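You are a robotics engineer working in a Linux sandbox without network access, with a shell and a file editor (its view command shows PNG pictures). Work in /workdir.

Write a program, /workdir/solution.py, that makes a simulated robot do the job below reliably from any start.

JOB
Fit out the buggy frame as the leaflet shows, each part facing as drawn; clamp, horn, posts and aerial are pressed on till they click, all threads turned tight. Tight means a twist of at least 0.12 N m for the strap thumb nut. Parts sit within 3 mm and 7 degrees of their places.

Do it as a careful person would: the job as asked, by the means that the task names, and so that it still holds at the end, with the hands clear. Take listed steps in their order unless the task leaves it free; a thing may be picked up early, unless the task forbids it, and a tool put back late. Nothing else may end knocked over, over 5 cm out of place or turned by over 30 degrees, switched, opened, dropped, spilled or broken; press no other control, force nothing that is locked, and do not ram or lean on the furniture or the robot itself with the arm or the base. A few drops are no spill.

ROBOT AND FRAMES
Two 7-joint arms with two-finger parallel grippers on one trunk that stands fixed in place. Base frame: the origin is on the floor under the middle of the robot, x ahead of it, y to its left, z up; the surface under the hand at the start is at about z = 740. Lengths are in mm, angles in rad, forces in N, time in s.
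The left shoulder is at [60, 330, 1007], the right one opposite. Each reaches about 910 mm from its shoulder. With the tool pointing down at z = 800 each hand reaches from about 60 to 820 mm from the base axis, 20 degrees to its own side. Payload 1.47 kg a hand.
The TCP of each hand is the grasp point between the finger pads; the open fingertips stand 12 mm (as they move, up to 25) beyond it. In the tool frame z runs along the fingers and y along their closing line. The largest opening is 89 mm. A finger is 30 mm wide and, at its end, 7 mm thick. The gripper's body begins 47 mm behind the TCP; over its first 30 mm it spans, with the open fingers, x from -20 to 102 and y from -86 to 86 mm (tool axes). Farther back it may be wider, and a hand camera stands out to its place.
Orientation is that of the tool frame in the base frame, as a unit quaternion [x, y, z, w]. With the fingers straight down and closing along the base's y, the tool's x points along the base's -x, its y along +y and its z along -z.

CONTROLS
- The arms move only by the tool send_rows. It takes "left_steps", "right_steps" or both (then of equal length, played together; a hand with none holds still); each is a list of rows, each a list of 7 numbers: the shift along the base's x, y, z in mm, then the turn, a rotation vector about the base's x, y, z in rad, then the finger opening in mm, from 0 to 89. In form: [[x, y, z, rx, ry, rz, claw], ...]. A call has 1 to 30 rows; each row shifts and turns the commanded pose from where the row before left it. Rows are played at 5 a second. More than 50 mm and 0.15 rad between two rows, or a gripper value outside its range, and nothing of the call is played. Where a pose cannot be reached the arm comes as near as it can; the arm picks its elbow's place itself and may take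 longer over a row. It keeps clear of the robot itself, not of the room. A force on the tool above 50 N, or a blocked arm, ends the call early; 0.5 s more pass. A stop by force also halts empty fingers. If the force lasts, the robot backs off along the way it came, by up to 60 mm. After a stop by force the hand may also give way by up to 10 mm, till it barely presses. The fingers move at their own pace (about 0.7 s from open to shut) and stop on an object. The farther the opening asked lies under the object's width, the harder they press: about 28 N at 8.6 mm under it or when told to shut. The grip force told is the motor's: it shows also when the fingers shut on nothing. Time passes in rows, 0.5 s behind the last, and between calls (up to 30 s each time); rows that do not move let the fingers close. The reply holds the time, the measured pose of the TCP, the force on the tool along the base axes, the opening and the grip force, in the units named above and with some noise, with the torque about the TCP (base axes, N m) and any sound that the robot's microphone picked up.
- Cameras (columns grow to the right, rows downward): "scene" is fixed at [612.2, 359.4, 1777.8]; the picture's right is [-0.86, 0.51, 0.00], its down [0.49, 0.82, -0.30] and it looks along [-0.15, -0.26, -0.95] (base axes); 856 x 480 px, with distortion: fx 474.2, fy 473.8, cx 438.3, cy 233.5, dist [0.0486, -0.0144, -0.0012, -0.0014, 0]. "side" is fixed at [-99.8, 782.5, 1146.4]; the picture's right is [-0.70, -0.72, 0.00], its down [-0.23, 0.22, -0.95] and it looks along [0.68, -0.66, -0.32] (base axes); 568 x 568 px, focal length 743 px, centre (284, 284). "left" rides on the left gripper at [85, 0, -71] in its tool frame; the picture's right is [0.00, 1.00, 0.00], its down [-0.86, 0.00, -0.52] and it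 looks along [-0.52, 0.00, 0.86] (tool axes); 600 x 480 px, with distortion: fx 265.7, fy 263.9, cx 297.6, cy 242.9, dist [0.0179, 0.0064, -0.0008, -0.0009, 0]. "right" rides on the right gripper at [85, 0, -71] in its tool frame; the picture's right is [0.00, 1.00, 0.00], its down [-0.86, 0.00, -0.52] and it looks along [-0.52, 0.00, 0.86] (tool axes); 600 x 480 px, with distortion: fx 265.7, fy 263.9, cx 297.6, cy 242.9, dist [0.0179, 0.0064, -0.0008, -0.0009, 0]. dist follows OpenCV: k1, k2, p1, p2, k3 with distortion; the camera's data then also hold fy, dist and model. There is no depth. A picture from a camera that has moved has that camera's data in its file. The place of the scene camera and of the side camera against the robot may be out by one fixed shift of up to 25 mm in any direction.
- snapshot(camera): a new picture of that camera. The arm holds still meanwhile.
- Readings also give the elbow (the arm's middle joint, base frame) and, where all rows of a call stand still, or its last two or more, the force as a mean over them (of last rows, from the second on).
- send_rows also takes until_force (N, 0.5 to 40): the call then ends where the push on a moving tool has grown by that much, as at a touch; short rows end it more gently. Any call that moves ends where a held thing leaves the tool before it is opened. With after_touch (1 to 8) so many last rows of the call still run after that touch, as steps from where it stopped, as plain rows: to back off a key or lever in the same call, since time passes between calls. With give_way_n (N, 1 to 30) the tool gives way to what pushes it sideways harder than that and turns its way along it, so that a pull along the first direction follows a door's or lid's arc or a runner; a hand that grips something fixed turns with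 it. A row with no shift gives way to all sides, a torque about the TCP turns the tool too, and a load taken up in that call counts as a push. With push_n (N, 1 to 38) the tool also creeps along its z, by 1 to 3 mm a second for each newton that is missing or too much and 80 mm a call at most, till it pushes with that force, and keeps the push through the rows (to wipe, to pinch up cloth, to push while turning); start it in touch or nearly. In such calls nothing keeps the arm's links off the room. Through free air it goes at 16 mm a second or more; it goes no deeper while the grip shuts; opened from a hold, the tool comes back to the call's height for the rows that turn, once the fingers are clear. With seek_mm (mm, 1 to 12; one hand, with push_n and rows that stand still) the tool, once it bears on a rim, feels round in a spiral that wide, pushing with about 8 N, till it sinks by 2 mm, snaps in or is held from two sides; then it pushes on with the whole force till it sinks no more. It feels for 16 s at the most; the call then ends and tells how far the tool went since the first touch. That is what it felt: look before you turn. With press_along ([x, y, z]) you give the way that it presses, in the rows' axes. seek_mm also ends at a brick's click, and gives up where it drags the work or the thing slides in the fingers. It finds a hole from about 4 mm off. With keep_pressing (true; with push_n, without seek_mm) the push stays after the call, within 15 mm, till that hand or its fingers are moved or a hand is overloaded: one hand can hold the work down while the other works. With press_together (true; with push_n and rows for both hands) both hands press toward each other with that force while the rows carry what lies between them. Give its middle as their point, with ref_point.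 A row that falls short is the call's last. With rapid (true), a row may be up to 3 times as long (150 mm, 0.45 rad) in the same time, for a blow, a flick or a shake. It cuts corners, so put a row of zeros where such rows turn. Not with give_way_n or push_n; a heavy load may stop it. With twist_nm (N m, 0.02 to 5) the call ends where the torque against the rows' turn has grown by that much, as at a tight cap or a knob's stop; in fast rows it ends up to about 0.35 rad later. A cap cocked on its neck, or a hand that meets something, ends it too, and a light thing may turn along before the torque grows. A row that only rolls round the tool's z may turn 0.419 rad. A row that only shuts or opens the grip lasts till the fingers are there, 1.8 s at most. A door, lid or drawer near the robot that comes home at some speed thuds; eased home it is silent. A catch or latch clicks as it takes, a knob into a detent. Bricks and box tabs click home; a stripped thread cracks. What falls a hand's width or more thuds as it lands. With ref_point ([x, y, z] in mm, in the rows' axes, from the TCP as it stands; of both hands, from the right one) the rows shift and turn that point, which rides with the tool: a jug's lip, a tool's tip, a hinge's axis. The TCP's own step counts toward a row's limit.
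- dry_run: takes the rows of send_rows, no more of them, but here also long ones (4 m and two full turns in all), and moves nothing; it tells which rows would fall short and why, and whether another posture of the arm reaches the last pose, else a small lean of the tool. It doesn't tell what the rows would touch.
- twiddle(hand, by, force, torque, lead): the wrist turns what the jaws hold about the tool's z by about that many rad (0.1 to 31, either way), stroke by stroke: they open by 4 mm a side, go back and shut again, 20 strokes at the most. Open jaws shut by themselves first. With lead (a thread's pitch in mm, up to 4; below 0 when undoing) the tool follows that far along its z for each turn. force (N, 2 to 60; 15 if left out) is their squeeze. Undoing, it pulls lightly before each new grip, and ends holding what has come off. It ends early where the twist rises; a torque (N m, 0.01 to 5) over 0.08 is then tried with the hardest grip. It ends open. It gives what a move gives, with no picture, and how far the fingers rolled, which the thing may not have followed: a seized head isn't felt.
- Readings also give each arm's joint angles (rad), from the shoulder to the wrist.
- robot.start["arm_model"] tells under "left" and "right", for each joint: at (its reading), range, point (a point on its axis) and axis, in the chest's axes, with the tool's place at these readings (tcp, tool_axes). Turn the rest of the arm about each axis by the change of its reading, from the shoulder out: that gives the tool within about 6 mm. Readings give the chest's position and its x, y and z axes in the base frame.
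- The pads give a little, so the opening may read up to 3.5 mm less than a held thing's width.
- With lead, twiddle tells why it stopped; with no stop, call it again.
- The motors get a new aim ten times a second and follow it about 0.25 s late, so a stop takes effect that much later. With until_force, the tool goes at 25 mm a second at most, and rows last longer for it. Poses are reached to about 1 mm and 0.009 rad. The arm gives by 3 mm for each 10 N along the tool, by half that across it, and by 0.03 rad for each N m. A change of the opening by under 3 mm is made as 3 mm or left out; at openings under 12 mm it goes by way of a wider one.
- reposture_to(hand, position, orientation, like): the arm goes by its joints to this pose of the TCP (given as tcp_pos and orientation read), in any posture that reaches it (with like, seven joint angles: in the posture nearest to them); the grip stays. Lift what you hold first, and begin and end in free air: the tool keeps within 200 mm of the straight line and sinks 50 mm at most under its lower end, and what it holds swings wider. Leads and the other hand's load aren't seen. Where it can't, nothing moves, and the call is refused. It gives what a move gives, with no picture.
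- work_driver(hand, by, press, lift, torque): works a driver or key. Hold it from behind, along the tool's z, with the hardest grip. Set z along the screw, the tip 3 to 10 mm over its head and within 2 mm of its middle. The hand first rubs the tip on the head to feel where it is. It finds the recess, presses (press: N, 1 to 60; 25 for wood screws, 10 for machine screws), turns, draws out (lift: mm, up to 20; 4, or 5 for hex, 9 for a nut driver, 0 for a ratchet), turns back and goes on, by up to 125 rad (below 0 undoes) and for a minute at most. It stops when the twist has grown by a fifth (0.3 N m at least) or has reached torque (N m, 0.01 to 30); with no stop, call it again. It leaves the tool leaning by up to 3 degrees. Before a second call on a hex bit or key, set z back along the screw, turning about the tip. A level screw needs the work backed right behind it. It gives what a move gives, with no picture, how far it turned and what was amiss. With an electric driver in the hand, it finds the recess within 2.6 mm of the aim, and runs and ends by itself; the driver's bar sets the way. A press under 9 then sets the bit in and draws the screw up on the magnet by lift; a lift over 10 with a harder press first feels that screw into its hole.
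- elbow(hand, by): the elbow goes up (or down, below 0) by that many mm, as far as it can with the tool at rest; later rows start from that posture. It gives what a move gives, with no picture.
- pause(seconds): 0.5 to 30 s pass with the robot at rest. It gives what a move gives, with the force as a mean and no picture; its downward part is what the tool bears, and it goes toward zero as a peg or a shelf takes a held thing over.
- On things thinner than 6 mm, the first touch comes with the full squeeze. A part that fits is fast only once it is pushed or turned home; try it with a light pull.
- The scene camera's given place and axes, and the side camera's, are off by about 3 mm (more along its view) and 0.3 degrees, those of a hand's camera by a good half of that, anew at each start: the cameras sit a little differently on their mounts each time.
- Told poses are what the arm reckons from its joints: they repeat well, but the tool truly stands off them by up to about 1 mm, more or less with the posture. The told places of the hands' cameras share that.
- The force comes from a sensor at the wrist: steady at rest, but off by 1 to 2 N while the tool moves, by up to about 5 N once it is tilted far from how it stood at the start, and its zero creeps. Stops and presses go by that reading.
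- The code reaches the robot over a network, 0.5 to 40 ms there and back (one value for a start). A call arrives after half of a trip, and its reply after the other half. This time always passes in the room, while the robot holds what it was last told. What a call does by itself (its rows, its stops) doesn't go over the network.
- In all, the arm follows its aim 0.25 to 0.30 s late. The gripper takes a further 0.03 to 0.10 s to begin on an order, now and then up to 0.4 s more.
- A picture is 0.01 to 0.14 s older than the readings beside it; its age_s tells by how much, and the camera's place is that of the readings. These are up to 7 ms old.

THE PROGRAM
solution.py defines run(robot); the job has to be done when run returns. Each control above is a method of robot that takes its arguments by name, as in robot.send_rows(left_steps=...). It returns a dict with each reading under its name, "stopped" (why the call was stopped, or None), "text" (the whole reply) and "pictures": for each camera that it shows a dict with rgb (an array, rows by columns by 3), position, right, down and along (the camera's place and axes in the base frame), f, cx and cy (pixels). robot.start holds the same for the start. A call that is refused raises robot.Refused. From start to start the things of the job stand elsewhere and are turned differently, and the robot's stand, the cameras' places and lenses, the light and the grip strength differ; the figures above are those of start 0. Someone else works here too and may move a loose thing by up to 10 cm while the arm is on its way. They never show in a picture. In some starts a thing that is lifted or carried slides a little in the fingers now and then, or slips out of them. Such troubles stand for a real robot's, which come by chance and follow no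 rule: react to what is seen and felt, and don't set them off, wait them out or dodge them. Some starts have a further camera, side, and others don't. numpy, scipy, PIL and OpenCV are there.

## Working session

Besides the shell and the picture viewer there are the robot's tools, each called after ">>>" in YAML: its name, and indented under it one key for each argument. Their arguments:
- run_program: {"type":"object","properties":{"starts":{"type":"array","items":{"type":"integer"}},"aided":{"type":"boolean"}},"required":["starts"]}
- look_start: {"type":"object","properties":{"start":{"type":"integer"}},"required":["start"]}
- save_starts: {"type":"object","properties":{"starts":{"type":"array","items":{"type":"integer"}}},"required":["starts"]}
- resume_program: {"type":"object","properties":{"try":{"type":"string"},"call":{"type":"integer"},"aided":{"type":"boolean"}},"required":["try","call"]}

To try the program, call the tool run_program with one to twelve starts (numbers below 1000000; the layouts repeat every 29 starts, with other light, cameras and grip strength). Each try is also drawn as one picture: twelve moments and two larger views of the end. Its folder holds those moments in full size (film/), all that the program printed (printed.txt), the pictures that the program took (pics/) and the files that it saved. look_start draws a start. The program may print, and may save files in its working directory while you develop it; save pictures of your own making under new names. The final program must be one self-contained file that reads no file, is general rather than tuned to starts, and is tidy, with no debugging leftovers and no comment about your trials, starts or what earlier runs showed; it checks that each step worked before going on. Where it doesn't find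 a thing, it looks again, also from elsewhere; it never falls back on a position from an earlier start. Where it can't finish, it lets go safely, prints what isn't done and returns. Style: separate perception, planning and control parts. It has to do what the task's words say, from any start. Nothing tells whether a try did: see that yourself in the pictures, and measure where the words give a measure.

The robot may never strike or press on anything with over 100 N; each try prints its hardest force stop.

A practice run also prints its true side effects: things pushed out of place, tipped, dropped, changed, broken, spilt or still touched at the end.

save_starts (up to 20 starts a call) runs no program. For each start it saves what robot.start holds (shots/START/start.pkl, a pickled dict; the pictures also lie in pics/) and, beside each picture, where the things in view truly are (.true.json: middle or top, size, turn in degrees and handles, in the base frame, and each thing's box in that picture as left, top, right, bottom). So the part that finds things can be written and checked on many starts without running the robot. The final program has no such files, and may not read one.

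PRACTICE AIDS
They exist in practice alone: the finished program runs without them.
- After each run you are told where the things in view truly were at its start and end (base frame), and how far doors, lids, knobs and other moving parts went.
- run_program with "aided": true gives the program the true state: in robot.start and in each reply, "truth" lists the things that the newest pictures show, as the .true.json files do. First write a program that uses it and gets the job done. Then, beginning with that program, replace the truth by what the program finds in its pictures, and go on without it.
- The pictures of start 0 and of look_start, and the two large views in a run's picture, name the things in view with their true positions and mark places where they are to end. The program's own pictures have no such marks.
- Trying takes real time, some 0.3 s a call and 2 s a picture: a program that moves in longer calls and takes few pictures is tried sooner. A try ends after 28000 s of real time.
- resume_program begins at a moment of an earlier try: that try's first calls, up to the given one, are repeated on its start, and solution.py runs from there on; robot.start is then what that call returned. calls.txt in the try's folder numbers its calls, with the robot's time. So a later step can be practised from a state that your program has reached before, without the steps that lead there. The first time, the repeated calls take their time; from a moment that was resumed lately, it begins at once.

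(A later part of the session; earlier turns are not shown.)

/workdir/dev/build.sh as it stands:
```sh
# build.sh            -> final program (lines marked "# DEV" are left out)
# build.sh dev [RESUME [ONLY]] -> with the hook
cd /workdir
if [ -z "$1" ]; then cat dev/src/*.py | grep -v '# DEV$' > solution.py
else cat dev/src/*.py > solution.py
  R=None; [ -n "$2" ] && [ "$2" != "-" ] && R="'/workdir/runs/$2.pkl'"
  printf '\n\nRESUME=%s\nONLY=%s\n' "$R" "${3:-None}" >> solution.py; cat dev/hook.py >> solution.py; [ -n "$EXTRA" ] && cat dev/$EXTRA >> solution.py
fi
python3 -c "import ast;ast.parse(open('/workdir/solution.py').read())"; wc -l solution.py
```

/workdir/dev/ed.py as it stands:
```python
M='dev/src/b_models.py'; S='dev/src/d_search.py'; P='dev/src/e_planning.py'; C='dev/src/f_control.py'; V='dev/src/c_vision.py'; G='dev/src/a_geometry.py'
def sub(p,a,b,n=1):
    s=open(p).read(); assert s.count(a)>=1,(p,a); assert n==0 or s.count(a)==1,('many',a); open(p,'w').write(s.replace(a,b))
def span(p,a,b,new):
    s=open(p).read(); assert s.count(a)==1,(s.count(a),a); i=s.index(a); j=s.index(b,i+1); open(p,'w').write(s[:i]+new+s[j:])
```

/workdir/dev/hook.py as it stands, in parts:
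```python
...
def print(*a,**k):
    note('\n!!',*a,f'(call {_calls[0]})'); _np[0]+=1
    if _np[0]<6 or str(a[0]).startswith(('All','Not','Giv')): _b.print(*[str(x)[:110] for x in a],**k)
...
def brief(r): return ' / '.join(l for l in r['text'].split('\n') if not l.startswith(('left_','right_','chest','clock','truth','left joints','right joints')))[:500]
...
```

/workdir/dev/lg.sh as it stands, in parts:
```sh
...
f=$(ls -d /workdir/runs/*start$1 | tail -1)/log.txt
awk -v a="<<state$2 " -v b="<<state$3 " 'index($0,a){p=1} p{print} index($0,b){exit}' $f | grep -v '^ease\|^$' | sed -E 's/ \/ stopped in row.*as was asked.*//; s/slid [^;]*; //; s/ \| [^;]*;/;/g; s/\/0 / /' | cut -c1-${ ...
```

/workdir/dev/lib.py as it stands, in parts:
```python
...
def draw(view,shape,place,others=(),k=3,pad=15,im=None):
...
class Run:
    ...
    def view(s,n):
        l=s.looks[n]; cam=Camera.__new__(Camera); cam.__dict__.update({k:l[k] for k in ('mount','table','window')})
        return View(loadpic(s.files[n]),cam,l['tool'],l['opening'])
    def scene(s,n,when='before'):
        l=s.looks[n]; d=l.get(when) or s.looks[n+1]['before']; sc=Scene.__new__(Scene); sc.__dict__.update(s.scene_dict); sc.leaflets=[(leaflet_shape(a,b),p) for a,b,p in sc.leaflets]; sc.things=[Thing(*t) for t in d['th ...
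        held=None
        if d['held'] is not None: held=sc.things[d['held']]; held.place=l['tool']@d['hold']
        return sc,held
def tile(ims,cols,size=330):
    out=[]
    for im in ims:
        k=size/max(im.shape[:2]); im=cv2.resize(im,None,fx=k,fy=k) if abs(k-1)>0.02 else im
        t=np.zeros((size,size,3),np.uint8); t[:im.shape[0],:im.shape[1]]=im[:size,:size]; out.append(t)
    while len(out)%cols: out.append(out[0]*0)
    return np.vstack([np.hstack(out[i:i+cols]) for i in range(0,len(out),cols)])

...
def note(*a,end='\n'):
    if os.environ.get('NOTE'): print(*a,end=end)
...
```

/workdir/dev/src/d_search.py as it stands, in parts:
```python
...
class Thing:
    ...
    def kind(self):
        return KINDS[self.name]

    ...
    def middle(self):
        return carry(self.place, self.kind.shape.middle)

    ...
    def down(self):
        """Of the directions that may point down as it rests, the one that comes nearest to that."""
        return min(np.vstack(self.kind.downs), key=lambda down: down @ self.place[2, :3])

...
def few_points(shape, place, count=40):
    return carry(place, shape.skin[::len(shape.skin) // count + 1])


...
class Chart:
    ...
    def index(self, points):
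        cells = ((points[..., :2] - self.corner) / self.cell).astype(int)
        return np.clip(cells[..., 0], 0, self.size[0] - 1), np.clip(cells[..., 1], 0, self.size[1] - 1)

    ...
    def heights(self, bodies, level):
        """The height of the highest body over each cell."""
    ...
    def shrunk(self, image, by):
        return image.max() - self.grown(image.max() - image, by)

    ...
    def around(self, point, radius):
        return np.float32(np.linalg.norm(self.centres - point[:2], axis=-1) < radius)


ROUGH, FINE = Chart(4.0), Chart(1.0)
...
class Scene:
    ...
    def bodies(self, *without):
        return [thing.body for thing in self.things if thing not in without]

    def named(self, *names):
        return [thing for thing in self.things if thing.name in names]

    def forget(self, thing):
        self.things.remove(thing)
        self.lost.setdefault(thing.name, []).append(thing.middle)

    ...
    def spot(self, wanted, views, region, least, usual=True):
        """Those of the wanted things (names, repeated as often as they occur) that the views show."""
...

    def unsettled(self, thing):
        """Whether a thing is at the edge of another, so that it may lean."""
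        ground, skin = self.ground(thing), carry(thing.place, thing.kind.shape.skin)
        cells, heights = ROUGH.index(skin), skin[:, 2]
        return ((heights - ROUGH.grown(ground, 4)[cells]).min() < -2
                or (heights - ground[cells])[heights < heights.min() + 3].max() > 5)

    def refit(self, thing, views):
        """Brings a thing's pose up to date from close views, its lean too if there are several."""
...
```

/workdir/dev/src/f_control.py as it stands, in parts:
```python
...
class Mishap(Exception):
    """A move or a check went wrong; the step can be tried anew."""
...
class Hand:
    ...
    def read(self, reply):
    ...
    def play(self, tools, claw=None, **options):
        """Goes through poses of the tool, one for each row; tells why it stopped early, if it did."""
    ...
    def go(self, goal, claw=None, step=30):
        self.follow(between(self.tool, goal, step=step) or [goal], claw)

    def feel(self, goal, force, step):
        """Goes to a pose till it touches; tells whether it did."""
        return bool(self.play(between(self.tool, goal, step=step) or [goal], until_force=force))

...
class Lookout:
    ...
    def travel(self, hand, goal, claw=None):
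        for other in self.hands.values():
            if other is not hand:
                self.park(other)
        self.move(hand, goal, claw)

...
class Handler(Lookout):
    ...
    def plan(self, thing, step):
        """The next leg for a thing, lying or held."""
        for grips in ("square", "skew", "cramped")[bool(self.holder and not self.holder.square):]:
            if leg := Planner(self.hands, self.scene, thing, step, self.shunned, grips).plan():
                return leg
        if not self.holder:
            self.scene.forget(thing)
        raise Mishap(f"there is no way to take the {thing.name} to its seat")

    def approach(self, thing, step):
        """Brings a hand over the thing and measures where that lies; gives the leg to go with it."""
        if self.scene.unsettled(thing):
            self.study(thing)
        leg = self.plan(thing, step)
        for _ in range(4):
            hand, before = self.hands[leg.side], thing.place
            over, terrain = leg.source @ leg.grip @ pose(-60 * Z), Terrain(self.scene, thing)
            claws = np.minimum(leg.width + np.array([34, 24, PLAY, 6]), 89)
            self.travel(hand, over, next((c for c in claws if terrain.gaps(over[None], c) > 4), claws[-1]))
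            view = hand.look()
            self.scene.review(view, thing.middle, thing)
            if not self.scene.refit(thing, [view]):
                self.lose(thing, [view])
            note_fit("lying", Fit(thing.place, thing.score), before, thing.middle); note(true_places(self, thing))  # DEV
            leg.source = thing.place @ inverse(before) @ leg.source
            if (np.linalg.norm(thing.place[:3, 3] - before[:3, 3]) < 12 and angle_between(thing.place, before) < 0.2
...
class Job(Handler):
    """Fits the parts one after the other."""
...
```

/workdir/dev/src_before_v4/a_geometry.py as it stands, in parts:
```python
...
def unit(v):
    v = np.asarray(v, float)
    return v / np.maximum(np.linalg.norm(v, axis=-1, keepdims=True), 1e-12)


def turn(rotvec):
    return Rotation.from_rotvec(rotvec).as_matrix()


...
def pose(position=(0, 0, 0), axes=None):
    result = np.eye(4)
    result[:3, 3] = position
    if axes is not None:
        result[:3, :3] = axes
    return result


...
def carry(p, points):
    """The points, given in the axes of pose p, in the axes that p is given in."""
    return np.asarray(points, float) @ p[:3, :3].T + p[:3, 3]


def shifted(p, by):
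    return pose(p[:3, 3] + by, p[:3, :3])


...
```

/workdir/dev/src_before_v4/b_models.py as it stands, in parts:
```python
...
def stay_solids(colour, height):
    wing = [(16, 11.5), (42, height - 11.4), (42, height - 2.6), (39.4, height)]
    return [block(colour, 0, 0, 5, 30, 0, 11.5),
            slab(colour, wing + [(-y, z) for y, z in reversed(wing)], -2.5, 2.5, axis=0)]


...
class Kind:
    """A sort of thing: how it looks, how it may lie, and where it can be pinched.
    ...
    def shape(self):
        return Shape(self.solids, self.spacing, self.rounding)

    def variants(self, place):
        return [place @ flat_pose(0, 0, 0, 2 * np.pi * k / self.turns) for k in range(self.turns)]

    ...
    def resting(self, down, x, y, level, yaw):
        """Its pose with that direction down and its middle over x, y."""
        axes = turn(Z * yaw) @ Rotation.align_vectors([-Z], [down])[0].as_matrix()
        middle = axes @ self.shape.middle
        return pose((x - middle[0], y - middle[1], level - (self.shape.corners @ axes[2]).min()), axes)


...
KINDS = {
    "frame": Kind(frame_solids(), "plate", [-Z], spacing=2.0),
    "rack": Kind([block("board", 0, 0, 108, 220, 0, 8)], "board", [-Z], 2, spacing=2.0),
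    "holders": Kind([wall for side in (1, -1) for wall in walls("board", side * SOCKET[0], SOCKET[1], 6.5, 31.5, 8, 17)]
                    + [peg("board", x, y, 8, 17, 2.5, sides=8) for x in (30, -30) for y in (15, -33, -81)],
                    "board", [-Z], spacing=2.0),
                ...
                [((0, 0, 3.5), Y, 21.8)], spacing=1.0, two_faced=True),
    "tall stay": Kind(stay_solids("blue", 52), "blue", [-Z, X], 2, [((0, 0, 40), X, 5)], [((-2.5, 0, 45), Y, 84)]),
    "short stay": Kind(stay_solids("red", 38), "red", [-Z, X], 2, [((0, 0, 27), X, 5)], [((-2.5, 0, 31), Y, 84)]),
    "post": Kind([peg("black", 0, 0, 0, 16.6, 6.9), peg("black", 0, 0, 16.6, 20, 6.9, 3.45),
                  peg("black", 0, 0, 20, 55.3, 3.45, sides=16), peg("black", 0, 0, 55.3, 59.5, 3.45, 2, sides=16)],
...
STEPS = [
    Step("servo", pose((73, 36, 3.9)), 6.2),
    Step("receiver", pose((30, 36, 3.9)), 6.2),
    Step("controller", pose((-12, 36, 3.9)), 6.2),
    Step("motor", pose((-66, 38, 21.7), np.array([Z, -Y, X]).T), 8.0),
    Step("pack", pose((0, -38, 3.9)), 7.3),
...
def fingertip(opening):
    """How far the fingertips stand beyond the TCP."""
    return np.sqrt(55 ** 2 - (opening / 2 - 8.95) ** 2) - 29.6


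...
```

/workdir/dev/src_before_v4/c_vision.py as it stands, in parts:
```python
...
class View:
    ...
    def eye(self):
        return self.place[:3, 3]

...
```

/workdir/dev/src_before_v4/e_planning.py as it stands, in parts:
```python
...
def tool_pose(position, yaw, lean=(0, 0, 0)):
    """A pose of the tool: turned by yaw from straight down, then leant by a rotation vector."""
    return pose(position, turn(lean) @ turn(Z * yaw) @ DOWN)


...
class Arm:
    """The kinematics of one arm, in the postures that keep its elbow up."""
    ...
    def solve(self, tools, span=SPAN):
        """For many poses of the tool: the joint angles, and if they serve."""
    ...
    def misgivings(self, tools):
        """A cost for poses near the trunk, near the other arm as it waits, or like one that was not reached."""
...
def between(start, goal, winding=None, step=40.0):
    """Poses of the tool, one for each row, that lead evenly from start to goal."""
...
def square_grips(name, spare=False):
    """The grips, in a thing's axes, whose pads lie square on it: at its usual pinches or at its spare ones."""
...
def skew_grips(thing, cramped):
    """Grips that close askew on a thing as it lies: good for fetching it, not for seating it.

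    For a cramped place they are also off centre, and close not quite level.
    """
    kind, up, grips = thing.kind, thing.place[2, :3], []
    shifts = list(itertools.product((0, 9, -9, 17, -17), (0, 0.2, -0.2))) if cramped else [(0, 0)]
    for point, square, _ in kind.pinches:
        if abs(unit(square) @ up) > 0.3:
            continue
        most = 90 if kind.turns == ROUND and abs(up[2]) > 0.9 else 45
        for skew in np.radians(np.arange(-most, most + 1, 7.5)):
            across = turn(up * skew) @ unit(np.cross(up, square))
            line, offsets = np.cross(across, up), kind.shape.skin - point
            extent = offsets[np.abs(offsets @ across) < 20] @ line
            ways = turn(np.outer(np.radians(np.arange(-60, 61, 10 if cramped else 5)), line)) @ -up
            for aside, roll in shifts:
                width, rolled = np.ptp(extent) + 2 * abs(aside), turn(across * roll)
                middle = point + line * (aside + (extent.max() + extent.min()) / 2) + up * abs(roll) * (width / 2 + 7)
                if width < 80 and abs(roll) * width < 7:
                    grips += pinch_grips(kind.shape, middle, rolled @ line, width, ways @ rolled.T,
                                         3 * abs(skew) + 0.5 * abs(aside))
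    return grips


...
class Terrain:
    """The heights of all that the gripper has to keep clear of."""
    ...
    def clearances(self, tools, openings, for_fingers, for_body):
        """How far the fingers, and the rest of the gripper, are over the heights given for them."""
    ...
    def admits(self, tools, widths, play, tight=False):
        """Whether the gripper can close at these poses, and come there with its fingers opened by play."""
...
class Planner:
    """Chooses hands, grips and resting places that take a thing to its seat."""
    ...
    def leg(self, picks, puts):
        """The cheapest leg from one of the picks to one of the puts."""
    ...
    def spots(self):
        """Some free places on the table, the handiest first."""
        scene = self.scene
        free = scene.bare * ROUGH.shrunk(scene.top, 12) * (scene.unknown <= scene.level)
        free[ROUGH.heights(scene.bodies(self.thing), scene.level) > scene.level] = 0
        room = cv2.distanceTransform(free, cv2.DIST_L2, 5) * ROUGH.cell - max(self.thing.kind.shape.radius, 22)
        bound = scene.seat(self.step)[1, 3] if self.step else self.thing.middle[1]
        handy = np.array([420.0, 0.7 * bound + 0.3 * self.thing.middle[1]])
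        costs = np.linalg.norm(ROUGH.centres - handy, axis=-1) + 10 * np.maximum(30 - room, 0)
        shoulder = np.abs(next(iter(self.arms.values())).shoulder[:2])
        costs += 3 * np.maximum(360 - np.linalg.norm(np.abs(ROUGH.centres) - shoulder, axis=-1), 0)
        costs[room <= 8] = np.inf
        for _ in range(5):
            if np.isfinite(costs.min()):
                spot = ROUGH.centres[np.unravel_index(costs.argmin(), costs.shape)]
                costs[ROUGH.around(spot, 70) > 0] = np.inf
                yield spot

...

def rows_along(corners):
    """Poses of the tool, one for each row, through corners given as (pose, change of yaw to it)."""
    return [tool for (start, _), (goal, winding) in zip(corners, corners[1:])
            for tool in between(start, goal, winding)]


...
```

```bash
cd /workdir && python3 - <<'E'
import sys; sys.path.insert(0,'dev')
from ed import *
sub(M,'''    "tall stay": Kind(stay_solids("blue", 52), "blue", [-Z, X], 2, [((0, 0, 40), X, 5)], [((-2.5, 0, 45), Y, 84)]),
    "short stay": Kind(stay_solids("red", 38), "red", [-Z, X], 2, [((0, 0, 27), X, 5)], [((-2.5, 0, 31), Y, 84)]),
''','''    "tall stay": Kind(stay_solids("blue", 52), "blue", [-Z, X, Z], 2, [((0, 0, 40), X, 5)],
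                      [((-2.5, 0, 45), Y, 84), ((-2.5, 0, 26), Z, 52)]),
    "short stay": Kind(stay_solids("red", 38), "red", [-Z, X, Z], 2, [((0, 0, 27), X, 5)],
                       [((-2.5, 0, 31), Y, 84), ((-2.5, 0, 19), Z, 38)]),
''')
E
grep -n "Planner(" dev/t_*.py | head -2 | cut -c1-200; cat > dev/t_stay.py <<'E'
from lib import *
class H:
    def __init__(s,r,side,n):
        s.arm=Arm(r.start,side); s.thing=None; s.parked=False; s.tool=r.looks[n]['tool']; s.side=side
def chain(r,n,sc,th,step):
    hands={s:H(r,s,n) for s in ('left','right')}
    for _ in range(4):
        t0=time.time(); leg=next(filter(None,(Planner(hands,sc,th,step,[],g).plan() for g in ('square','skew','cramped'))),None)
        if not leg: print('   no way'); return
        print('  ',leg.side,'w',round(leg.width),'last',leg.last,'sq',leg.square,'cost',round(leg.cost,1),'tilts',[round(np.degrees(np.arccos(np.clip(-(p@leg.grip)[2,2],-1,1)))) for p in (leg.source,leg.target)],'down',(-leg.target[2,:3]).round(2),round(time.time()-t0,1))
        if leg.last: return
        th.place=leg.target; th.place=th.kind.resting(th.down,*th.middle[:2],740,0) if -th.down@th.place[2,:3]<0.999 else leg.target
if __name__=='__main__':
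    r=Run('055_start232'); sc,_=r.scene(129); sc.lost={}; th=sc.named('tall stay')[0]; print(th.middle.round(),th.down); chain(r,129,sc,th,STEPS[12])
    r=Run('055_start226'); sc,_=r.scene(526); sc.lost={}; th=sc.named('tall stay')[0]
    vs=[r.view(525),r.view(526)]; print(sc.refit(th,vs),th.middle.round(),th.down,th.score)
    sc.things.remove(th); print([(t.middle.round(),t.down,round(t.score,2)) for n in (524,525,526) for t in sc.spot(['tall stay'],[r.view(n)],ROUGH.around(th.middle,200),0.35,usual=False)]); sc.things.append(th)
    chain(r,526,sc,th,STEPS[12])
    for nm,st in (('tall stay',12),('short stay',13)):
        sc.things=[t for t in sc.things if t.name!=nm]
        th=Thing(nm,KINDS[nm].resting(Z,440,-230,740,0.5)); sc.things.append(th); print(nm,'upside down in the open'); chain(r,526,sc,th,STEPS[st])
        th.place=KINDS[nm].resting(X,440,-230,740,0.5); print(nm,'flat in the open'); chain(r,526,sc,th,STEPS[st]); sc.things.remove(th)
E
cd dev && python3 t_stay.py
```

```text
dev/t_199.py:5:l=Planner(hands,sc,th,step).plan(); print(desc(l),th.middle.round(),l.target[:3,3].round())
dev/t_look.py:11:        t0=time.time(); l=Planner(hands,sc,th,step,grips=g).plan(); print(g,l and desc(l),l and l.target[:3,3].round(),l and l.target[2,:3].round(2),round(time.time()-t0,1))
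[668. -69. 743.] [1. 0. 0.]
   no way
True [ 765. -223.  766.] [0. 0. 1.] 0.4543333698884709
[(array([ 741., -227.,  766.]), array([ 0.,  0., -1.]), np.float64(0.78)), (array([ 748., -227.,  766.]), array([ 0.,  0., -1.]), np.float64(0.61)), (array([ 767., -222.,  766.]), array([0., 0., 1.]), np.float64(0.66))]
   no way
tall stay upside down in the open
   right w 5 last False sq True cost 52.5 tilts [0, 44] down [ 0.7  -0.    0.72] 14.9
   left w 84 last False sq True cost 52.6 tilts [0, 67] down [ 0.92 -0.    0.39] 18.0
   left w 84 last False sq True cost 28.3 tilts [0, 90] down [-0. -0. -1.] 2.2
   left w 5 last True sq True cost -0.1 tilts [0, 0] down [-0.  0. -1.] 0.1
tall stay flat in the open
   no way
short stay upside down in the open
   right w 5 last False sq True cost 52.6 tilts [0, 44] down [ 0.7  -0.    0.72] 12.5
   left w 84 last False sq True cost 52.7 tilts [0, 67] down [ 0.92 -0.    0.39] 16.0
   left w 84 last False sq True cost 20.6 tilts [50, 40] down [-0. -0. -1.] 2.0
   right w 5 last True sq True cost 0.3 tilts [0, 0] down [-0.  0. -1.] 0.2
short stay flat in the open
   no way
```

```bash
cd /workdir && cat > dev/t_stay2.py <<'E'
from t_stay import *
def dbg(r,n,sc,th,step):
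    hands={s:H(r,s,n) for s in ('left','right')}
    P=Planner(hands,sc,th,step,[],'square')
    i,j=FINE.index(th.middle); print((P.terrain.heights[i-70:i+71:14,j-70:j+71:10]-740).round().astype(int))
    for side,p in P.picks.items():
        for w in np.unique(P.widths):
            at,by=np.nonzero(np.isfinite(p.costs)&(P.widths==w)); tools=p.places[at]@P.grips[by]
            a=P.terrain.admits(tools,P.widths[by],6,tight=True) if len(at) else np.zeros(0,bool)
            print(side,w,'candidates',len(at),'admitted',a.sum(),'reach',p.arm.solve(tools[a])[1].sum() if a.any() else 0)
r=Run('055_start232'); sc,_=r.scene(129); th=sc.named('tall stay')[0]; dbg(r,129,sc,th,STEPS[12]); print(th.place.round(2))
r=Run('055_start226'); sc,_=r.scene(526); th=sc.named('tall stay')[0]; th.place=th.kind.resting(X,440,-230,740,0.5); dbg(r,526,sc,th,STEPS[12])
E
cd dev && python3 t_stay2.py
```

```text
[[ 8  8  0  0 21 26 26 21  4  4 29 29 29 29  4]
 [ 8  8  0  0  0 26 26 26  0  0 28 28 28 28  0]
 [ 8  8  0  0  0 21 21 21  0  0 28 28 28 28  0]
 [ 8  8  0  0  0  0  0 21  0  0  0 28 28  0  0]
 [17  8  0  0  0  0  0  0  0  0  0 28 28  0  0]
 [ 8  8  0  0  0  0  0  0  0  0  0 22 22  0  0]
 [ 0  0  0  0  0  0  0  0  0  0  0  0  0  0  0]
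 [ 0  0  0  0  0  0  0  0  0  0  0  0  0  0  0]
 [ 0  0  0  0  0  0  0  0  0  0  0  0  0 16 15]
 [ 0  0 52 51 49 49 47 46 45 44 42 42 40 39 38]
 [ 0  0 82 81 80 79 77 77 75 74 73 72 71 70 68]]
left 5 candidates 1504 admitted 0 reach 0
left 52 candidates 27 admitted 0 reach 0
left 84 candidates 19 admitted 0 reach 0
right 5 candidates 1792 admitted 0 reach 0
right 52 candidates 35 admitted 0 reach 0
right 84 candidates 35 admitted 0 reach 0
[[  0.    -0.     1.   641.85]
 [  0.     1.     0.   -68.86]
 [ -1.     0.     0.   742.51]
 [  0.     0.     0.     1.  ]]
[[0 0 0 0 0 0 0 0 0 0 0 0 0 0 0]
 [0 0 0 0 0 0 0 0 0 0 0 0 0 0 0]
 [0 0 0 0 0 0 0 0 0 0 0 0 0 0 0]
 [0 0 0 0 0 0 0 0 0 0 0 0 0 0 0]
 [0 0 0 0 0 0 0 0 0 0 0 0 0 0 0]
 [0 0 0 0 0 0 0 0 0 0 0 0 0 0 0]
 [0 0 0 0 0 0 0 0 0 0 0 0 0 0 0]
 [0 0 8 8 8 8 8 8 8 8 8 8 8 0 0]
 [0 0 8 8 8 8 8 8 8 8 8 8 8 0 0]
 [0 0 8 8 8 8 8 8 8 8 8 8 8 0 0]
 [0 0 8 8 8 8 8 8 8 8 8 8 8 0 0]]
left 5 candidates 0 admitted 0 reach 0
left 52 candidates 35 admitted 0 reach 0
left 84 candidates 19 admitted 0 reach 0
right 5 candidates 0 admitted 0 reach 0
right 52 candidates 52 admitted 0 reach 0
right 84 candidates 52 admitted 0 reach 0
```

```bash
cd /workdir && python3 - <<'E'
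import sys; sys.path.insert(0,'dev')
from ed import *
sub(S,'''    def unsettled(self, thing):''','''    def open_space(self, thing):
        """For each cell, how far the bare table reaches all round it, if a thing is thought away."""
        free = self.bare * ROUGH.shrunk(self.top, 12) * (self.unknown <= self.level)
        free[ROUGH.heights(self.bodies(thing), self.level) > self.level] = 0
        return cv2.distanceTransform(free, cv2.DIST_L2, 5) * ROUGH.cell

    def unsettled(self, thing):''')
sub(P,'''        free = scene.bare * ROUGH.shrunk(scene.top, 12) * (scene.unknown <= scene.level)
        free[ROUGH.heights(scene.bodies(self.thing), scene.level) > scene.level] = 0
        room = cv2.distanceTransform(free, cv2.DIST_L2, 5) * ROUGH.cell - max(self.thing.kind.shape.radius, 22)
''','''        room = scene.open_space(self.thing) - max(self.thing.kind.shape.radius, 22)
''')
sub(P,'''def rows_along(corners):''','''def way_out(hands, scene, thing):
    """How to drag a thing that cannot be gripped to a better place: a hand, its pose on the thing, and a shift."""
    terrain, space, skin = Terrain(scene, thing), scene.open_space(thing), few_points(*thing.body, 400)
    top = skin[skin[:, 2] > skin[:, 2].max() - 1.5]
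    point = top[np.linalg.norm(top - thing.middle, axis=1).argmin()]
    choices = []
    for way in turn(np.outer(np.arange(36) * np.pi / 18, Z)) @ X:
        shifts = np.outer(np.arange(0, 121, 6), way)
        rubbing = (terrain.heights[FINE.index(skin + shifts[:, None])] > skin[:, 2] + 2).mean(1)
        for shift in shifts[np.cumprod(rubbing < rubbing[0] + 0.03) > 0][4:]:
            room = min(space[ROUGH.index(thing.middle + shift)], thing.kind.shape.radius + 35)
            choices += [(0.05 * np.linalg.norm(shift) + 0.2 * shift[0] - room, shift)] * int(room > 15)
    for (_, shift), lean, hand in itertools.product(sorted(choices, key=lambda choice: choice[0])[:60:3],
                                                    (0, 0.25, 0.5), hands):
        outward = unit(np.cross(point - hand.arm.shoulder, Z))
        tools = np.array([tool_pose(point + 12 * lean * Z, yaw, lean * outward) @ pose(-fingertip(0) * Z)
                          for yaw in np.arange(12) * np.pi / 6])
        costs = hand.arm.misgivings(tools) + np.abs(hand.arm.solve(tools)[0] - hand.angles).max(1)
        for step in [50 * Z, shift + 50 * Z, *np.outer(np.linspace(0, 1, 9), shift)]:
            there = tools + pose(step) - np.eye(4)
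            fingers, body = terrain.clearances(there, 0, terrain.near, terrain.wide)
            costs[(fingers < 0.8) | (body < 5) | ~hand.arm.solve(there)[1]] = np.inf
        if np.isfinite(costs.min()):
            return hand, tools[costs.argmin()], shift
    return None


def rows_along(corners):''')
sub(C,'''        if not self.holder:
            self.scene.forget(thing)
        raise Mishap(f"there is no way to take the {thing.name} to its seat")
''','''        if not self.holder:
            self.drag(thing)
        raise Mishap(f"there is no way to take the {thing.name} to its seat from where it was")

    def drag(self, thing):
        """Draws a hemmed-in thing into the open with the tips of the shut fingers, to be looked for anew."""
        try:
            if way := thing.score > 0.55 and way_out(self.hands.values(), self.scene, thing):
                hand, tool, shift = way
                note("drag", hand.side, tool[:3, 3].round(), shift.round())  # DEV
                self.travel(hand, shifted(tool, 50 * Z), 0)
                hand.go(shifted(tool, 8 * Z))
                if hand.feel(shifted(tool, -6 * Z), 3, 1.5):
                    hand.play(between(hand.tool, shifted(hand.tool, shift), step=4), push_n=5)
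                    thing.place = shifted(thing.place, shift)
                note("dragged", hand.tool[:3, 3].round(), brief(hand.reply))  # DEV
                hand.go(shifted(hand.tool, 50 * Z), step=12)
        finally:
            self.scene.forget(thing)
''')
E
cat > dev/t_stay2.py <<'E'
from t_stay import *
r=Run('055_start232'); sc,_=r.scene(129); th=sc.named('tall stay')[0]
hands=[H(r,s,129) for s in ('left','right')]
for h in hands: h.angles=r.looks[129]['angles']
t0=time.time(); h,tool,shift=way_out(hands,sc,th); print(h.side,tool.round(2),shift,time.time()-t0)
th.place=shifted(th.place,shift); chain(r,129,sc,th,STEPS[12])
E
cd dev && python3 t_stay2.py; grep -a "<<state11\|<<state12" ../runs/055_start232/log.txt
```

```text
right [[ -1.     0.     0.   668.71]
 [  0.     1.     0.   -71.17]
 [  0.     0.    -1.   769.69]
 [  0.     0.     0.     1.  ]] [ 15.427 -18.385   0.   ] 0.5374927520751953
   no way
<<state11 call 596 clock 1151.0 real 1393 cpu 107>>
<<state12 call 875 clock 1430.0 real 1697 cpu 178>>
```

```bash
cd /workdir && cat > dev/t_stay2.py <<'E'
from t_stay import *
r=Run('055_start232'); sc,_=r.scene(129); th=sc.named('tall stay')[0]
hands=[H(r,s,129) for s in ('left','right')]
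for h in hands: h.angles=r.looks[129]['angles']
T=Terrain(sc,th); im=cv2.applyColorMap(np.uint8(np.clip((T.heights-740)*5,0,255)),cv2.COLORMAP_VIRIDIS)
for k in range(4):
    i,j=FINE.index(carry(th.place,th.kind.shape.edge_points)); im[i,j]=(255,255,255)
    w=way_out(hands,sc,th)
    if not w: print('none'); break
    h,tool,shift=w; print(h.side,shift.round())
    th.place=shifted(th.place,shift)
i,j=FINE.index(th.middle); cv2.imwrite('../out/m1.png',im[i-250:i+200,j-250:j+300][::-1,::-1]); chain(r,129,sc,th,STEPS[12])
E
cd dev && python3 t_stay2.py
```

```text
right [ 15. -18.   0.]
right [-8. 23.  0.]
right [  8. -23.   0.]
right [-8. 23.  0.]
   no way
```

View /workdir/out/m1.png

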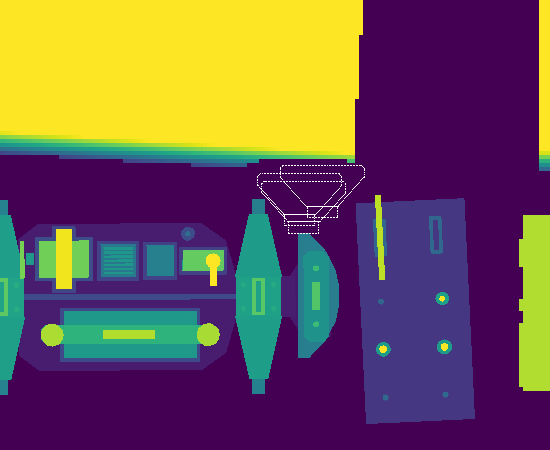

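```bash
cd /workdir && python3 - <<'E'
import sys; sys.path.insert(0,'dev')
from ed import *
span(P,'def way_out(hands, scene, thing):','    for (_, shift), lean, hand in','''def better_places(scene, terrain, thing):
    """The shifts by which a thing can slide over the table, first those that leave most room to grip it."""
    space, skin, choices = scene.open_space(thing), few_points(*thing.body, 400), []
    grips = [(place @ grip, width) for place in thing.kind.variants(thing.place)[:4]
             for grip, width, _ in square_grips(thing.name) + square_grips(thing.name, True)
             if (place @ grip)[2, 2] < -0.99]
    tools, widths = np.reshape([tool for tool, _ in grips], (-1, 4, 4)), np.array([width for _, width in grips])
    for way in turn(np.outer(np.arange(24) * np.pi / 12, Z)) @ X:
        shifts = np.outer([0, 4, 8, 12, 16, *range(20, 121, 10)], way)
        rubbing = (terrain.heights[FINE.index(skin + shifts[:, None])] > skin[:, 2] + 2).mean(1)
        for shift in shifts[np.cumprod(rubbing < rubbing[0] + 0.03) > 0][2:]:
            room = min(space[ROUGH.index(thing.middle + shift)], thing.kind.shape.radius + 35)
            if room > 15:
                room += 10 * min(terrain.admits(tools + pose(shift) - np.eye(4), widths, 6, tight=True).sum(), 6)
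                choices.append((0.05 * np.linalg.norm(shift) + 0.2 * shift[0] - room, shift))
    return [shift for _, shift in sorted(choices, key=lambda choice: choice[0])]


def way_out(hands, scene, thing):
    """How to drag a thing that cannot be gripped to a better place: a hand, its pose on the thing, and a shift."""
    terrain, skin = Terrain(scene, thing), few_points(*thing.body, 400)
    top = skin[skin[:, 2] > skin[:, 2].max() - 1.5]
    point = top[np.linalg.norm(top - thing.middle, axis=1).argmin()]
''')
sub(P,'''    for (_, shift), lean, hand in itertools.product(sorted(choices, key=lambda choice: choice[0])[:60:3],
                                                    (0, 0.25, 0.5), hands):
''','''    for shift, lean, hand in itertools.product(better_places(scene, terrain, thing)[:60:3], (0, 0.25, 0.5), hands):
''')
E
cat > dev/t_stay2.py <<'E'
from t_stay import *
r=Run('055_start232'); sc,_=r.scene(129); th=sc.named('tall stay')[0]
hands=[H(r,s,129) for s in ('left','right')]
for h in hands: h.angles=r.looks[129]['angles']
t0=time.time(); h,tool,shift=way_out(hands,sc,th); print(h.side,shift.round(),round(time.time()-t0,1))
th.place=shifted(th.place,shift); chain(r,129,sc,th,STEPS[12])
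sc.things.remove(th)
for nm in KINDS:
    if KINDS[nm].pinches:
        for down in KINDS[nm].rests[:3]:
            th=Thing(nm,KINDS[nm].resting(down,470,170,740,0.3)); sc.things.append(th); t0=time.time(); w=way_out(hands,sc,th); sc.things.remove(th)
            print(nm[:5],w and w[2][:2].round().astype(int).tolist(),round(time.time()-t0),end='; ')
E
cd dev && python3 t_stay2.py
```

```text
right [ 0. 12.  0.] 1.4
   right w 84 last False sq True cost 40.4 tilts [0, 0] down [ 1. -0. -0.] 3.5
   left w 84 last False sq True cost 19.9 tilts [50, 40] down [-0. -0. -1.] 2.3
   left w 5 last True sq True cost 0.3 tilts [0, 0] down [ 0.  0. -1.] 0.1
servo [-97, 26] 6; servo [-97, 26] 2; servo [-97, 26] 2; recei [-106, -28] 15; recei [-106, -28] 12; recei [-106, -28] 12; contr [-100, 0] 17; contr [-100, 0] 11; contr [-100, 0] 12; motor [-97, -26] 3; motor [-97, -26] 12; pack [-69, -40] 12; pack [-69, -40] 9; pack [-69, -40] 9; horn [-110, 0] 3; horn [-110, 0] 3; horn [-110, 0] 10; clamp [-90, 0] 12; clamp [-90, 0] 24; clamp [-90, 0] 20; buffe [-69, -40] 2; buffe [-69, -40] 3; strap [-69, -40] 7; strap [-69, -40] 0; strap [-69, -40] 3; brace [-80, 0] 10; brace [-80, 0] 0; brace [-80, 0] 6; nut [-116, 31] 12; nut [-116, 31] 14; nut [-116, 31] 6; tall  [-80, 0] 13; tall  [-80, 0] 3; tall  [-80, 0] 9; short [-87, -50] 13; short [-87, -50] 3; short [-87, -50] 8; post [-97, 26] 20; post [-97, 26] 4; aeria [-80, 0] 12; aeria [-80, 0] 4; 
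```

```bash
cd /workdir && cat > dev/x_live.py <<'E'


# test hook: the checkpoint's scene, the robot's live state; the part LOST has just slipped
_hs2=Job.survey
def _xsurvey(self):
    _hs2(self)
    for h in self.hands.values(): h.read(_live[0]); h.parked=abs(h.tool[1,3])>600; h.claw=h.opening
    for t in self.scene.named('tall stay'): t.place=shifted(t.place,(0,60,0)); self.scene.forget(t)
Job.survey=_xsurvey
_live=[]; _run2=run
def run(robot):
    _live.append(robot.start); _run2(robot)
E
EXTRA=x_live.py bash dev/build.sh dev 055_start232/state11 '[12]'
```

```text
2666 solution.py
```

>>> resume_program:
  try: "055_start232"
  call: 631
  aided: true

```text
start 232: the program ran to its end; ended at 1581 s after 269 calls; force stops 0; side effects: none; picture: runs/056_start232/film.png
truly, at the start (base frame, mm): buggy motor middle [557.0, 420.0, 758.0], turned 94.0 degrees; speed controller middle [462.0, 416.0, 751.0], turned 44.0 degrees; receiver middle [356.0, 371.0, 749.0], turned -46.0 degrees; steering servo middle [397.0, -137.0, 762.0], turned -110.0 degrees; drive pack middle [393.0, 224.0, 751.0], turned 168.0 degrees; pack strap middle [453.0, 13.0, 749.0], turned -92.0 degrees; front buffer middle [470.0, 301.0, 749.0], turned -86.0 degrees; buffer brace middle [355.0, 111.0, 748.0], turned 163.0 degrees; short red damper stay middle [636.0, -145.0, 767.0], turned -87.0 degrees; tall blue damper stay middle [639.0, -201.0, 774.0], turned -87.0 degrees; motor clamp middle [740.0, 376.0, 748.0], turned 102.0 degrees; strap thumb nut middle [361.0, 15.0, 746.0], turned 72.0 degrees; body post middle [524.0, -149.0, 778.0], turned -87.0 degrees; strap thumb nut middle [771.0, -178.0, 746.0], turned -18.0 degrees; body post middle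 [527.0, -209.0, 778.0], turned -87.0 degrees; servo horn middle [397.0, -30.0, 746.0], turned 104.0 degrees
truly, at the end (base frame, mm): buggy motor middle [616.0, 177.0, 762.0], turned -91.0 degrees; speed controller middle [614.0, 116.0, 755.0], turned 90.0 degrees; receiver middle [614.0, 74.0, 753.0], turned -90.0 degrees; steering servo middle [614.0, 31.0, 766.0], turned -90.0 degrees; drive pack middle [540.0, 105.0, 755.0], turned 90.0 degrees; pack strap middle [540.0, 104.0, 776.0], turned 90.0 degrees; front buffer middle [577.0, -84.0, 753.0], turned -90.0 degrees; buffer brace middle [577.0, -82.0, 770.0], turned -90.0 degrees; short red damper stay middle [635.0, -145.0, 767.0], turned -87.0 degrees; tall blue damper stay middle [578.0, 235.0, 796.0], turned 90.0 degrees; motor clamp middle [616.0, 170.0, 767.0], turned -90.0 degrees; strap thumb nut middle [540.0, 26.0, 779.0], turned 88.0 degrees; body post middle [523.0, -149.0, 778.0], turned -87.0 degrees; strap thumb nut middle [540.0, 182.0, 779.0], turned 104.0 degrees; body post middle [526.0, -209.0, 778.0], turned -87.0 degrees; servo horn middle [605.0, 21.0, 791.0], turned -88.0 degrees
tall stay: there is no way to take the tall stay to its seat from where it was
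All parts are fitted.
```

```bash
cd /workdir && grep -a "drag\|^== \|^put\|^rests" runs/056_start232/log.txt | cut -c1-200; EXTRA=x_live.py bash dev/build.sh dev 055_start226/state11 '[12]'
```

```text
drag right [669. -71. 770.] [ 0. 12.  0.]
dragged [670. -58. 770.] 
== tall stay: right w84.0 last False square True cost 40.4 t=1235.1 [0, 0] grip 84.0 False
put [0.3 0.8 0.7]
== tall stay: left w84.0 last False square True cost 29.4 t=1280.4 [0, 90] grip 84.0 False
put [-1.  -0.1 -1.5]
== tall stay: left w84.0 last False square True cost 28.9 t=1319.8 [0, 90] grip 84.0 False
put [-0.3  0.1 -1.8]
== tall stay: left w84.0 last False square True cost 28.9 t=1360.6 [0, 90] grip 84.0 False
put [-1.2  0.9 -2.2]
== tall stay: left w84.0 last False square True cost 28.9 t=1400.7 [0, 90] grip 84.0 False
put [-0.7 -0.  -2.7]
== tall stay: left w84.0 last False square True cost 28.8 t=1443.6 [0, 90] grip 84.0 False
put [ 0.1  0.1 -2. ]
== tall stay: left w84.0 last False square True cost 28.9 t=1479.4 [0, 90] grip 84.0 False
put [-0.   0.3 -3. ]
== tall stay: left w84.0 last False square True cost 28.8 t=1521.8 [0, 90] grip 84.0 False
put [ 0.   0.4 -2. ]
== tall stay: left w5.0 last True square True cost -0.2 t=1554.7 [0, 0] grip 4.8 False
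2666 solution.py
```

>>> resume_program:
  try: "055_start226"
  call: 1336
  aided: true

```text
start 226: the program ran to its end; ended at 2826 s after 521 calls; force stops 0; side effects: bg motor on the floor; picture: runs/057_start226/film.png
truly, at the start (base frame, mm): buggy motor middle [489.0, 420.0, 758.0], turned -23.0 degrees; speed controller middle [794.0, 336.0, 751.0], turned 50.0 degrees; receiver middle [380.0, 392.0, 749.0], turned -179.0 degrees; steering servo middle [365.0, -222.0, 762.0], turned 18.0 degrees; drive pack middle [402.0, 132.0, 751.0], turned -89.0 degrees; pack strap middle [444.0, -65.0, 749.0], turned -87.0 degrees; front buffer middle [479.0, 261.0, 749.0], turned 107.0 degrees; buffer brace middle [342.0, 195.0, 748.0], turned 171.0 degrees; short red damper stay middle [650.0, -203.0, 767.0], turned -90.0 degrees; tall blue damper stay middle [650.0, -259.0, 774.0], turned -90.0 degrees; motor clamp middle [567.0, 339.0, 748.0], turned 103.0 degrees; strap thumb nut middle [350.0, -13.0, 746.0], turned -108.0 degrees; body post middle [538.0, -201.0, 778.0], turned -90.0 degrees; strap thumb nut middle [401.0, -168.0, 746.0], turned -111.0 degrees; body post middle [538.0, -261.0, 778.0], turned -90.0 degrees; servo horn middle [784.0, -263.0, 746.0], turned -143.0 degrees
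truly, at the end (base frame, mm): 
tall stay: there is no way to take the tall stay to its seat from where it was
tall stay: there is no way to take the tall stay to its seat from where it was
tall stay: there is no way to take the tall stay to its seat from where it was
tall stay: there is no way to take the tall stay to its seat from where it was
tall stay: there is no way to take the tall stay to its seat from where it was
Giving up: the tall stay could not be fitted.
Not done: tall stay, short stay, post, aerial.
```

```bash
cd /workdir && grep -a -v '^$' runs/057_start226/log.txt | grep -av 'studied False\|^hunted' | sed -E 's/ \| [^;]*;/;/g; s/(#[0-9]+ )+(#[0-9]+)/\2/g' | cut -c1-140 | head -14; echo; grep -a '^!!' runs/057_start226/log.txt | cut -c1-50 | uniq -c;  echo; grep -a -v '^$' runs/056_start232/log.txt | grep -a 'held\|rests' | cut -c1-130 | sed -n 4,12p; for s in 223 225 229 231; do echo $s; grep -a '^== .* stay' runs/055_start$s/log.txt | cut -c1-90|sed -E 's/square True //; s/ t=[0-9.]+//; s/ grip.*//; s/== //' | tr '\n' '|'; echo; done
```

```text
#0 hunted tall stay [ 769. -220.  766.] 0.44
#2 studied True 0.51 
#3 hunted tall stay [ 747. -224.  766.] 0.82
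#5 studied True 0.47 
#6 hunted tall stay [ 765. -220.  766.] 0.65
#8 studied True 0.44 
#9 hunted tall stay [ 766. -224.  766.] 0.53
#11 studied True 0.48 
#13 hunted tall stay [ 765. -224.  766.] 0.63
#15 studied True 0.5 
#24 hunted tall stay [ 745. -211.  766.] 0.4
#26 studied True 0.46 
!! tall stay: there is no way to take the tall stay to its seat from where it was (call 1412)
unwound [ 0.28 -0.13  0.02  2.03  0.    1.24  2.92] 

     18 !! tall stay: there is no way to take the tall sta
      1 !! Giving up: the tall stay could not be fitted. (
      1 !! Not done: tall stay, short stay, post, aerial. 

weight 0.3 #16 held 0.88 -1.5 0.3 0.0 | -0.1 1.0 0.1; TRUE [ 0.4 -0.8  1.5] tilt 90/89 yaw -179.0/-90
#17 held 0.90 -0.0 -0.2 -0.0 | -0.1 0.3 -0.0; TRUE [ 0.9 -1.7  1.2] tilt 2/0 yaw 90.0/90
#18 #19 rests 0.79 [-1.  0. -0.] TRUE [ 0.4 -0.4 -0.3] tilt 90/90 yaw -85.0/-90
weight 0.6 #21 held 0.93 -1.7 0.2 0.1 | -0.0 1.0 -0.0; TRUE [ 0.  -0.3  1.4] tilt 90/89 yaw 5.0/-90
#22 held 0.93 -0.0 -0.0 -0.0 | 0.0 0.4 0.2; TRUE [ 0.1 -1.4  0.7] tilt 1/1 yaw -90.0/90
#23 #24 rests 0.78 [-1.  0. -0.] TRUE [ 1.1  0.3 -0.3] tilt 90/90 yaw 102.0/-90
weight 0.3 #26 held 0.83 -1.7 0.1 0.0 | -0.2 1.5 0.2; TRUE [ 0.9 -0.8  0.8] tilt 90/89 yaw -105.0/-91
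#27 held 0.81 0.2 0.0 -0.0 | 0.1 0.1 0.2; TRUE [ 0.3 -1.4  0.5] tilt 1/0 yaw 90.0/90
#28 #29 rests 0.79 [-1. -0. -0.] TRUE [ 0.7 -0.  -0.3] tilt 90/90 yaw -87.0/-90
223
tall stay: right w5.0 last True cost 1.9 [0, 0]|tall stay: left w84.0 last True cost 15.5 [37, 20]|short stay: right w5.0 last True cost 1.6 [0, 0]|
225
tall stay: right w5.0 last True cost 0.6 [0, 0]|tall stay: right w5.0 last True cost 0.5 [1, 0]|short stay: right w5.0 last True cost -0.2 [0, 0]|
229
tall stay: right w5.0 last True cost 1.3 [0, 0]|short stay: right w5.0 last True cost 0.8 [0, 0]|short stay: right w5.0 last True cost 1.5 [10, 10]|
231
tall stay: right w5.0 last True cost -0.1 [0, 0]|tall stay: right w84.0 last False cost 43.8 [7, 0]|tall stay: right w84.0 last False cost 28.6 [0, 90]|tall stay: right w84.0 last False cost 28.9 [0, 90]|tall stay: right w84.0 last False cost 28.9 [0, 90]|tall stay: right w84.0 last False cost 29.3 [0, 90]|tall stay: right w5.0 last True cost -0.2 [0, 0]|short stay: right w5.0 last True cost -0.2 [0, 0]|tall stay: right w5.0 last True cost 0.1 [0, 0]|
```

```bash
cd /workdir && python3 - <<'E'
import sys; sys.path.insert(0,'dev')
from ed import *
sub(M,'((-2.5, 0, 26), Z, 52)]','((-2.5, 0, 26), Z, 52), ((0, 0, 10), X, 5)]')
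sub(M,'((-2.5, 0, 19), Z, 38)]','((-2.5, 0, 19), Z, 38), ((0, 0, 10), X, 5)]')
E
cat > dev/t_stay2.py <<'E'
from t_stay import *
r=Run('057_start226'); sc,_=r.scene(2); sc.things=[t for t in sc.things if t.name!='tall stay']
th=Thing('tall stay',KINDS['tall stay'].resting(Z,765,-222,740,np.radians(97))); sc.things.append(th)
print(sc.refit(th,[r.view(1),r.view(2)]),th.middle.round(),th.down,round(th.score,2)); chain(r,2,sc,th,STEPS[12])
cv2.imwrite('../out/m1.png',tile([draw(r.view(n),*th.body,k=300) for n in (1,2,4,5)],4,300))
for dz in (0,-0.4,0.4):
  for yaw in (0,1.57):
    th.place=th.kind.resting(X,420,-100,740+dz,yaw); print('flat',dz,yaw); chain(r,2,sc,th,STEPS[12])
E
cd dev && python3 t_stay2.py
```

```text
True [ 767. -223.  766.] [0. 0. 1.] 0.51
   no way
flat 0 0
   right w 84 last False sq True cost 20.1 tilts [50, 40] down [-0. -0. -1.] 2.5
   left w 5 last True sq True cost -0.1 tilts [0, 0] down [-0.  0. -1.] 0.2
flat 0 1.57
   left w 84 last False sq True cost 19.9 tilts [50, 40] down [-0. -0. -1.] 2.9
   left w 5 last True sq True cost 0.1 tilts [0, 0] down [-0.  0. -1.] 0.1
flat -0.4 0
   left w 84 last False sq True cost 29.1 tilts [0, 90] down [-0. -0. -1.] 1.8
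   left w 5 last True sq True cost 0.3 tilts [0, 0] down [-0.  0. -1.] 0.1
flat -0.4 1.57
   left w 84 last False sq True cost 29.3 tilts [0, 90] down [-0. -0. -1.] 1.8
   left w 5 last True sq True cost 0.3 tilts [0, 0] down [-0.  0. -1.] 0.1
flat 0.4 0
   left w 84 last False sq True cost 16.4 tilts [20, 70] down [-0. -0. -1.] 2.5
   left w 5 last True sq True cost 0.1 tilts [0, 0] down [-0.  0. -1.] 0.1
flat 0.4 1.57
   left w 84 last False sq True cost 16.5 tilts [30, 60] down [-0. -0. -1.] 2.7
   left w 5 last True sq True cost 0.1 tilts [0, 0] down [-0.  0. -1.] 0.1
```

View /workdir/out/m1.png

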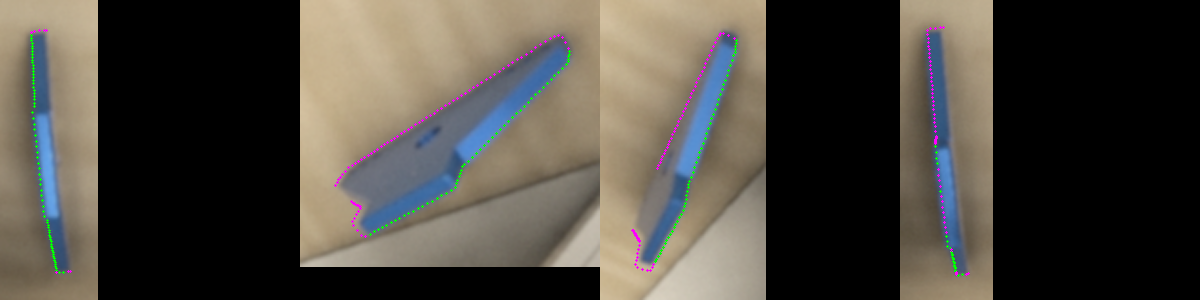

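```bash
cd /workdir && cat > dev/t_stay2.py <<'E'
from t_stay import *
r=Run('057_start226'); sc,_=r.scene(2); sc.things=[t for t in sc.things if t.name!='tall stay']
th=Thing('tall stay',KINDS['tall stay'].resting(Z,765,-222,740,np.radians(97))); sc.things.append(th)
hands={s:H(r,s,2) for s in ('left','right')}
for g in ('square','skew'):
    P=Planner(hands,sc,th,STEPS[12],[],g); p=P.picks['right']
    at,by=np.nonzero(np.isfinite(p.costs)); tools=p.places[at]@P.grips[by]
    a=P.terrain.admits(tools,P.widths[by],6,tight=True); ok=p.arm.solve(tools)[1]
    print(g,len(at),'admitted',a.sum(),'reach',ok.sum(),'both',(a&ok).sum())
i,j=FINE.index(th.middle); print((P.terrain.heights[i-60:i+61:20,j-60:j+61:10]-740).round().astype(int))
E
cd dev && python3 t_stay2.py
```

```text
square 1494 admitted 172 reach 326 both 0
skew 1890 admitted 86 reach 868 both 0
[[  0   0   0   0   0   0   0   0   0   0   0   0   0]
 [  0   0   0   0   0   0   0   0   0  29  28  28  27]
 [  0   0   0   0   0   0   0   0   0  67  66  66  65]
 [  0   0   0   0   0   0   0   0   0 105 104 104 103]
 [  0   0   0   0   0   0   0   0   0 143 142 142 141]
 [  0   0   0   0   0   0   0   0   0 180 180 179 179]
 [  0   0   0   0   0   0   0   0   0 218 218 217 217]]
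```

```bash
cd /workdir && python3 - <<'E'
import sys; sys.path.insert(0,'dev')
from ed import *
sub(P,'''    for point, square, _ in kind.pinches:
        if abs(unit(square) @ up) > 0.3:''','''    for point, square, _ in [*kind.pinches, *(kind.spares if thing.fallen else [])]:
        if abs(unit(square) @ up) > 0.3:''')
sub(C,'thing.score > 0.55 and way_out','thing.score > 0.48 and way_out')
E
cat >> dev/t_stay2.py <<'E'
for h in hands.values(): h.angles=r.looks[2]['angles']
w=way_out(hands.values(),sc,th); print(w and (w[0].side,w[1][:3,2].round(2),w[2].round()))
chain(r,2,sc,th,STEPS[12])
E
cd dev && python3 t_stay2.py | grep -v '^ *\['; cd .. && EXTRA=x_live.py bash dev/build.sh dev 055_start226/state11 '[12]'
```

```text
square 1494 admitted 172 reach 326 both 0
skew 10150 admitted 925 reach 6376 both 297
('right', array([ 0.24,  0.04, -0.97]), array([ 16., -58.,   0.]))
   right w 22 last False sq False cost 5.9 tilts [15, 15] down [ 0. -0.  1.] 7.0
   left w 5 last False sq True cost 52.4 tilts [0, 44] down [ 0.7  -0.    0.72] 20.3
   left w 5 last False sq True cost 52.4 tilts [0, 44] down [ 0.7  -0.    0.72] 21.0
   left w 5 last False sq True cost 52.4 tilts [0, 44] down [ 0.7  -0.    0.72] 17.4
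2666 solution.py
```

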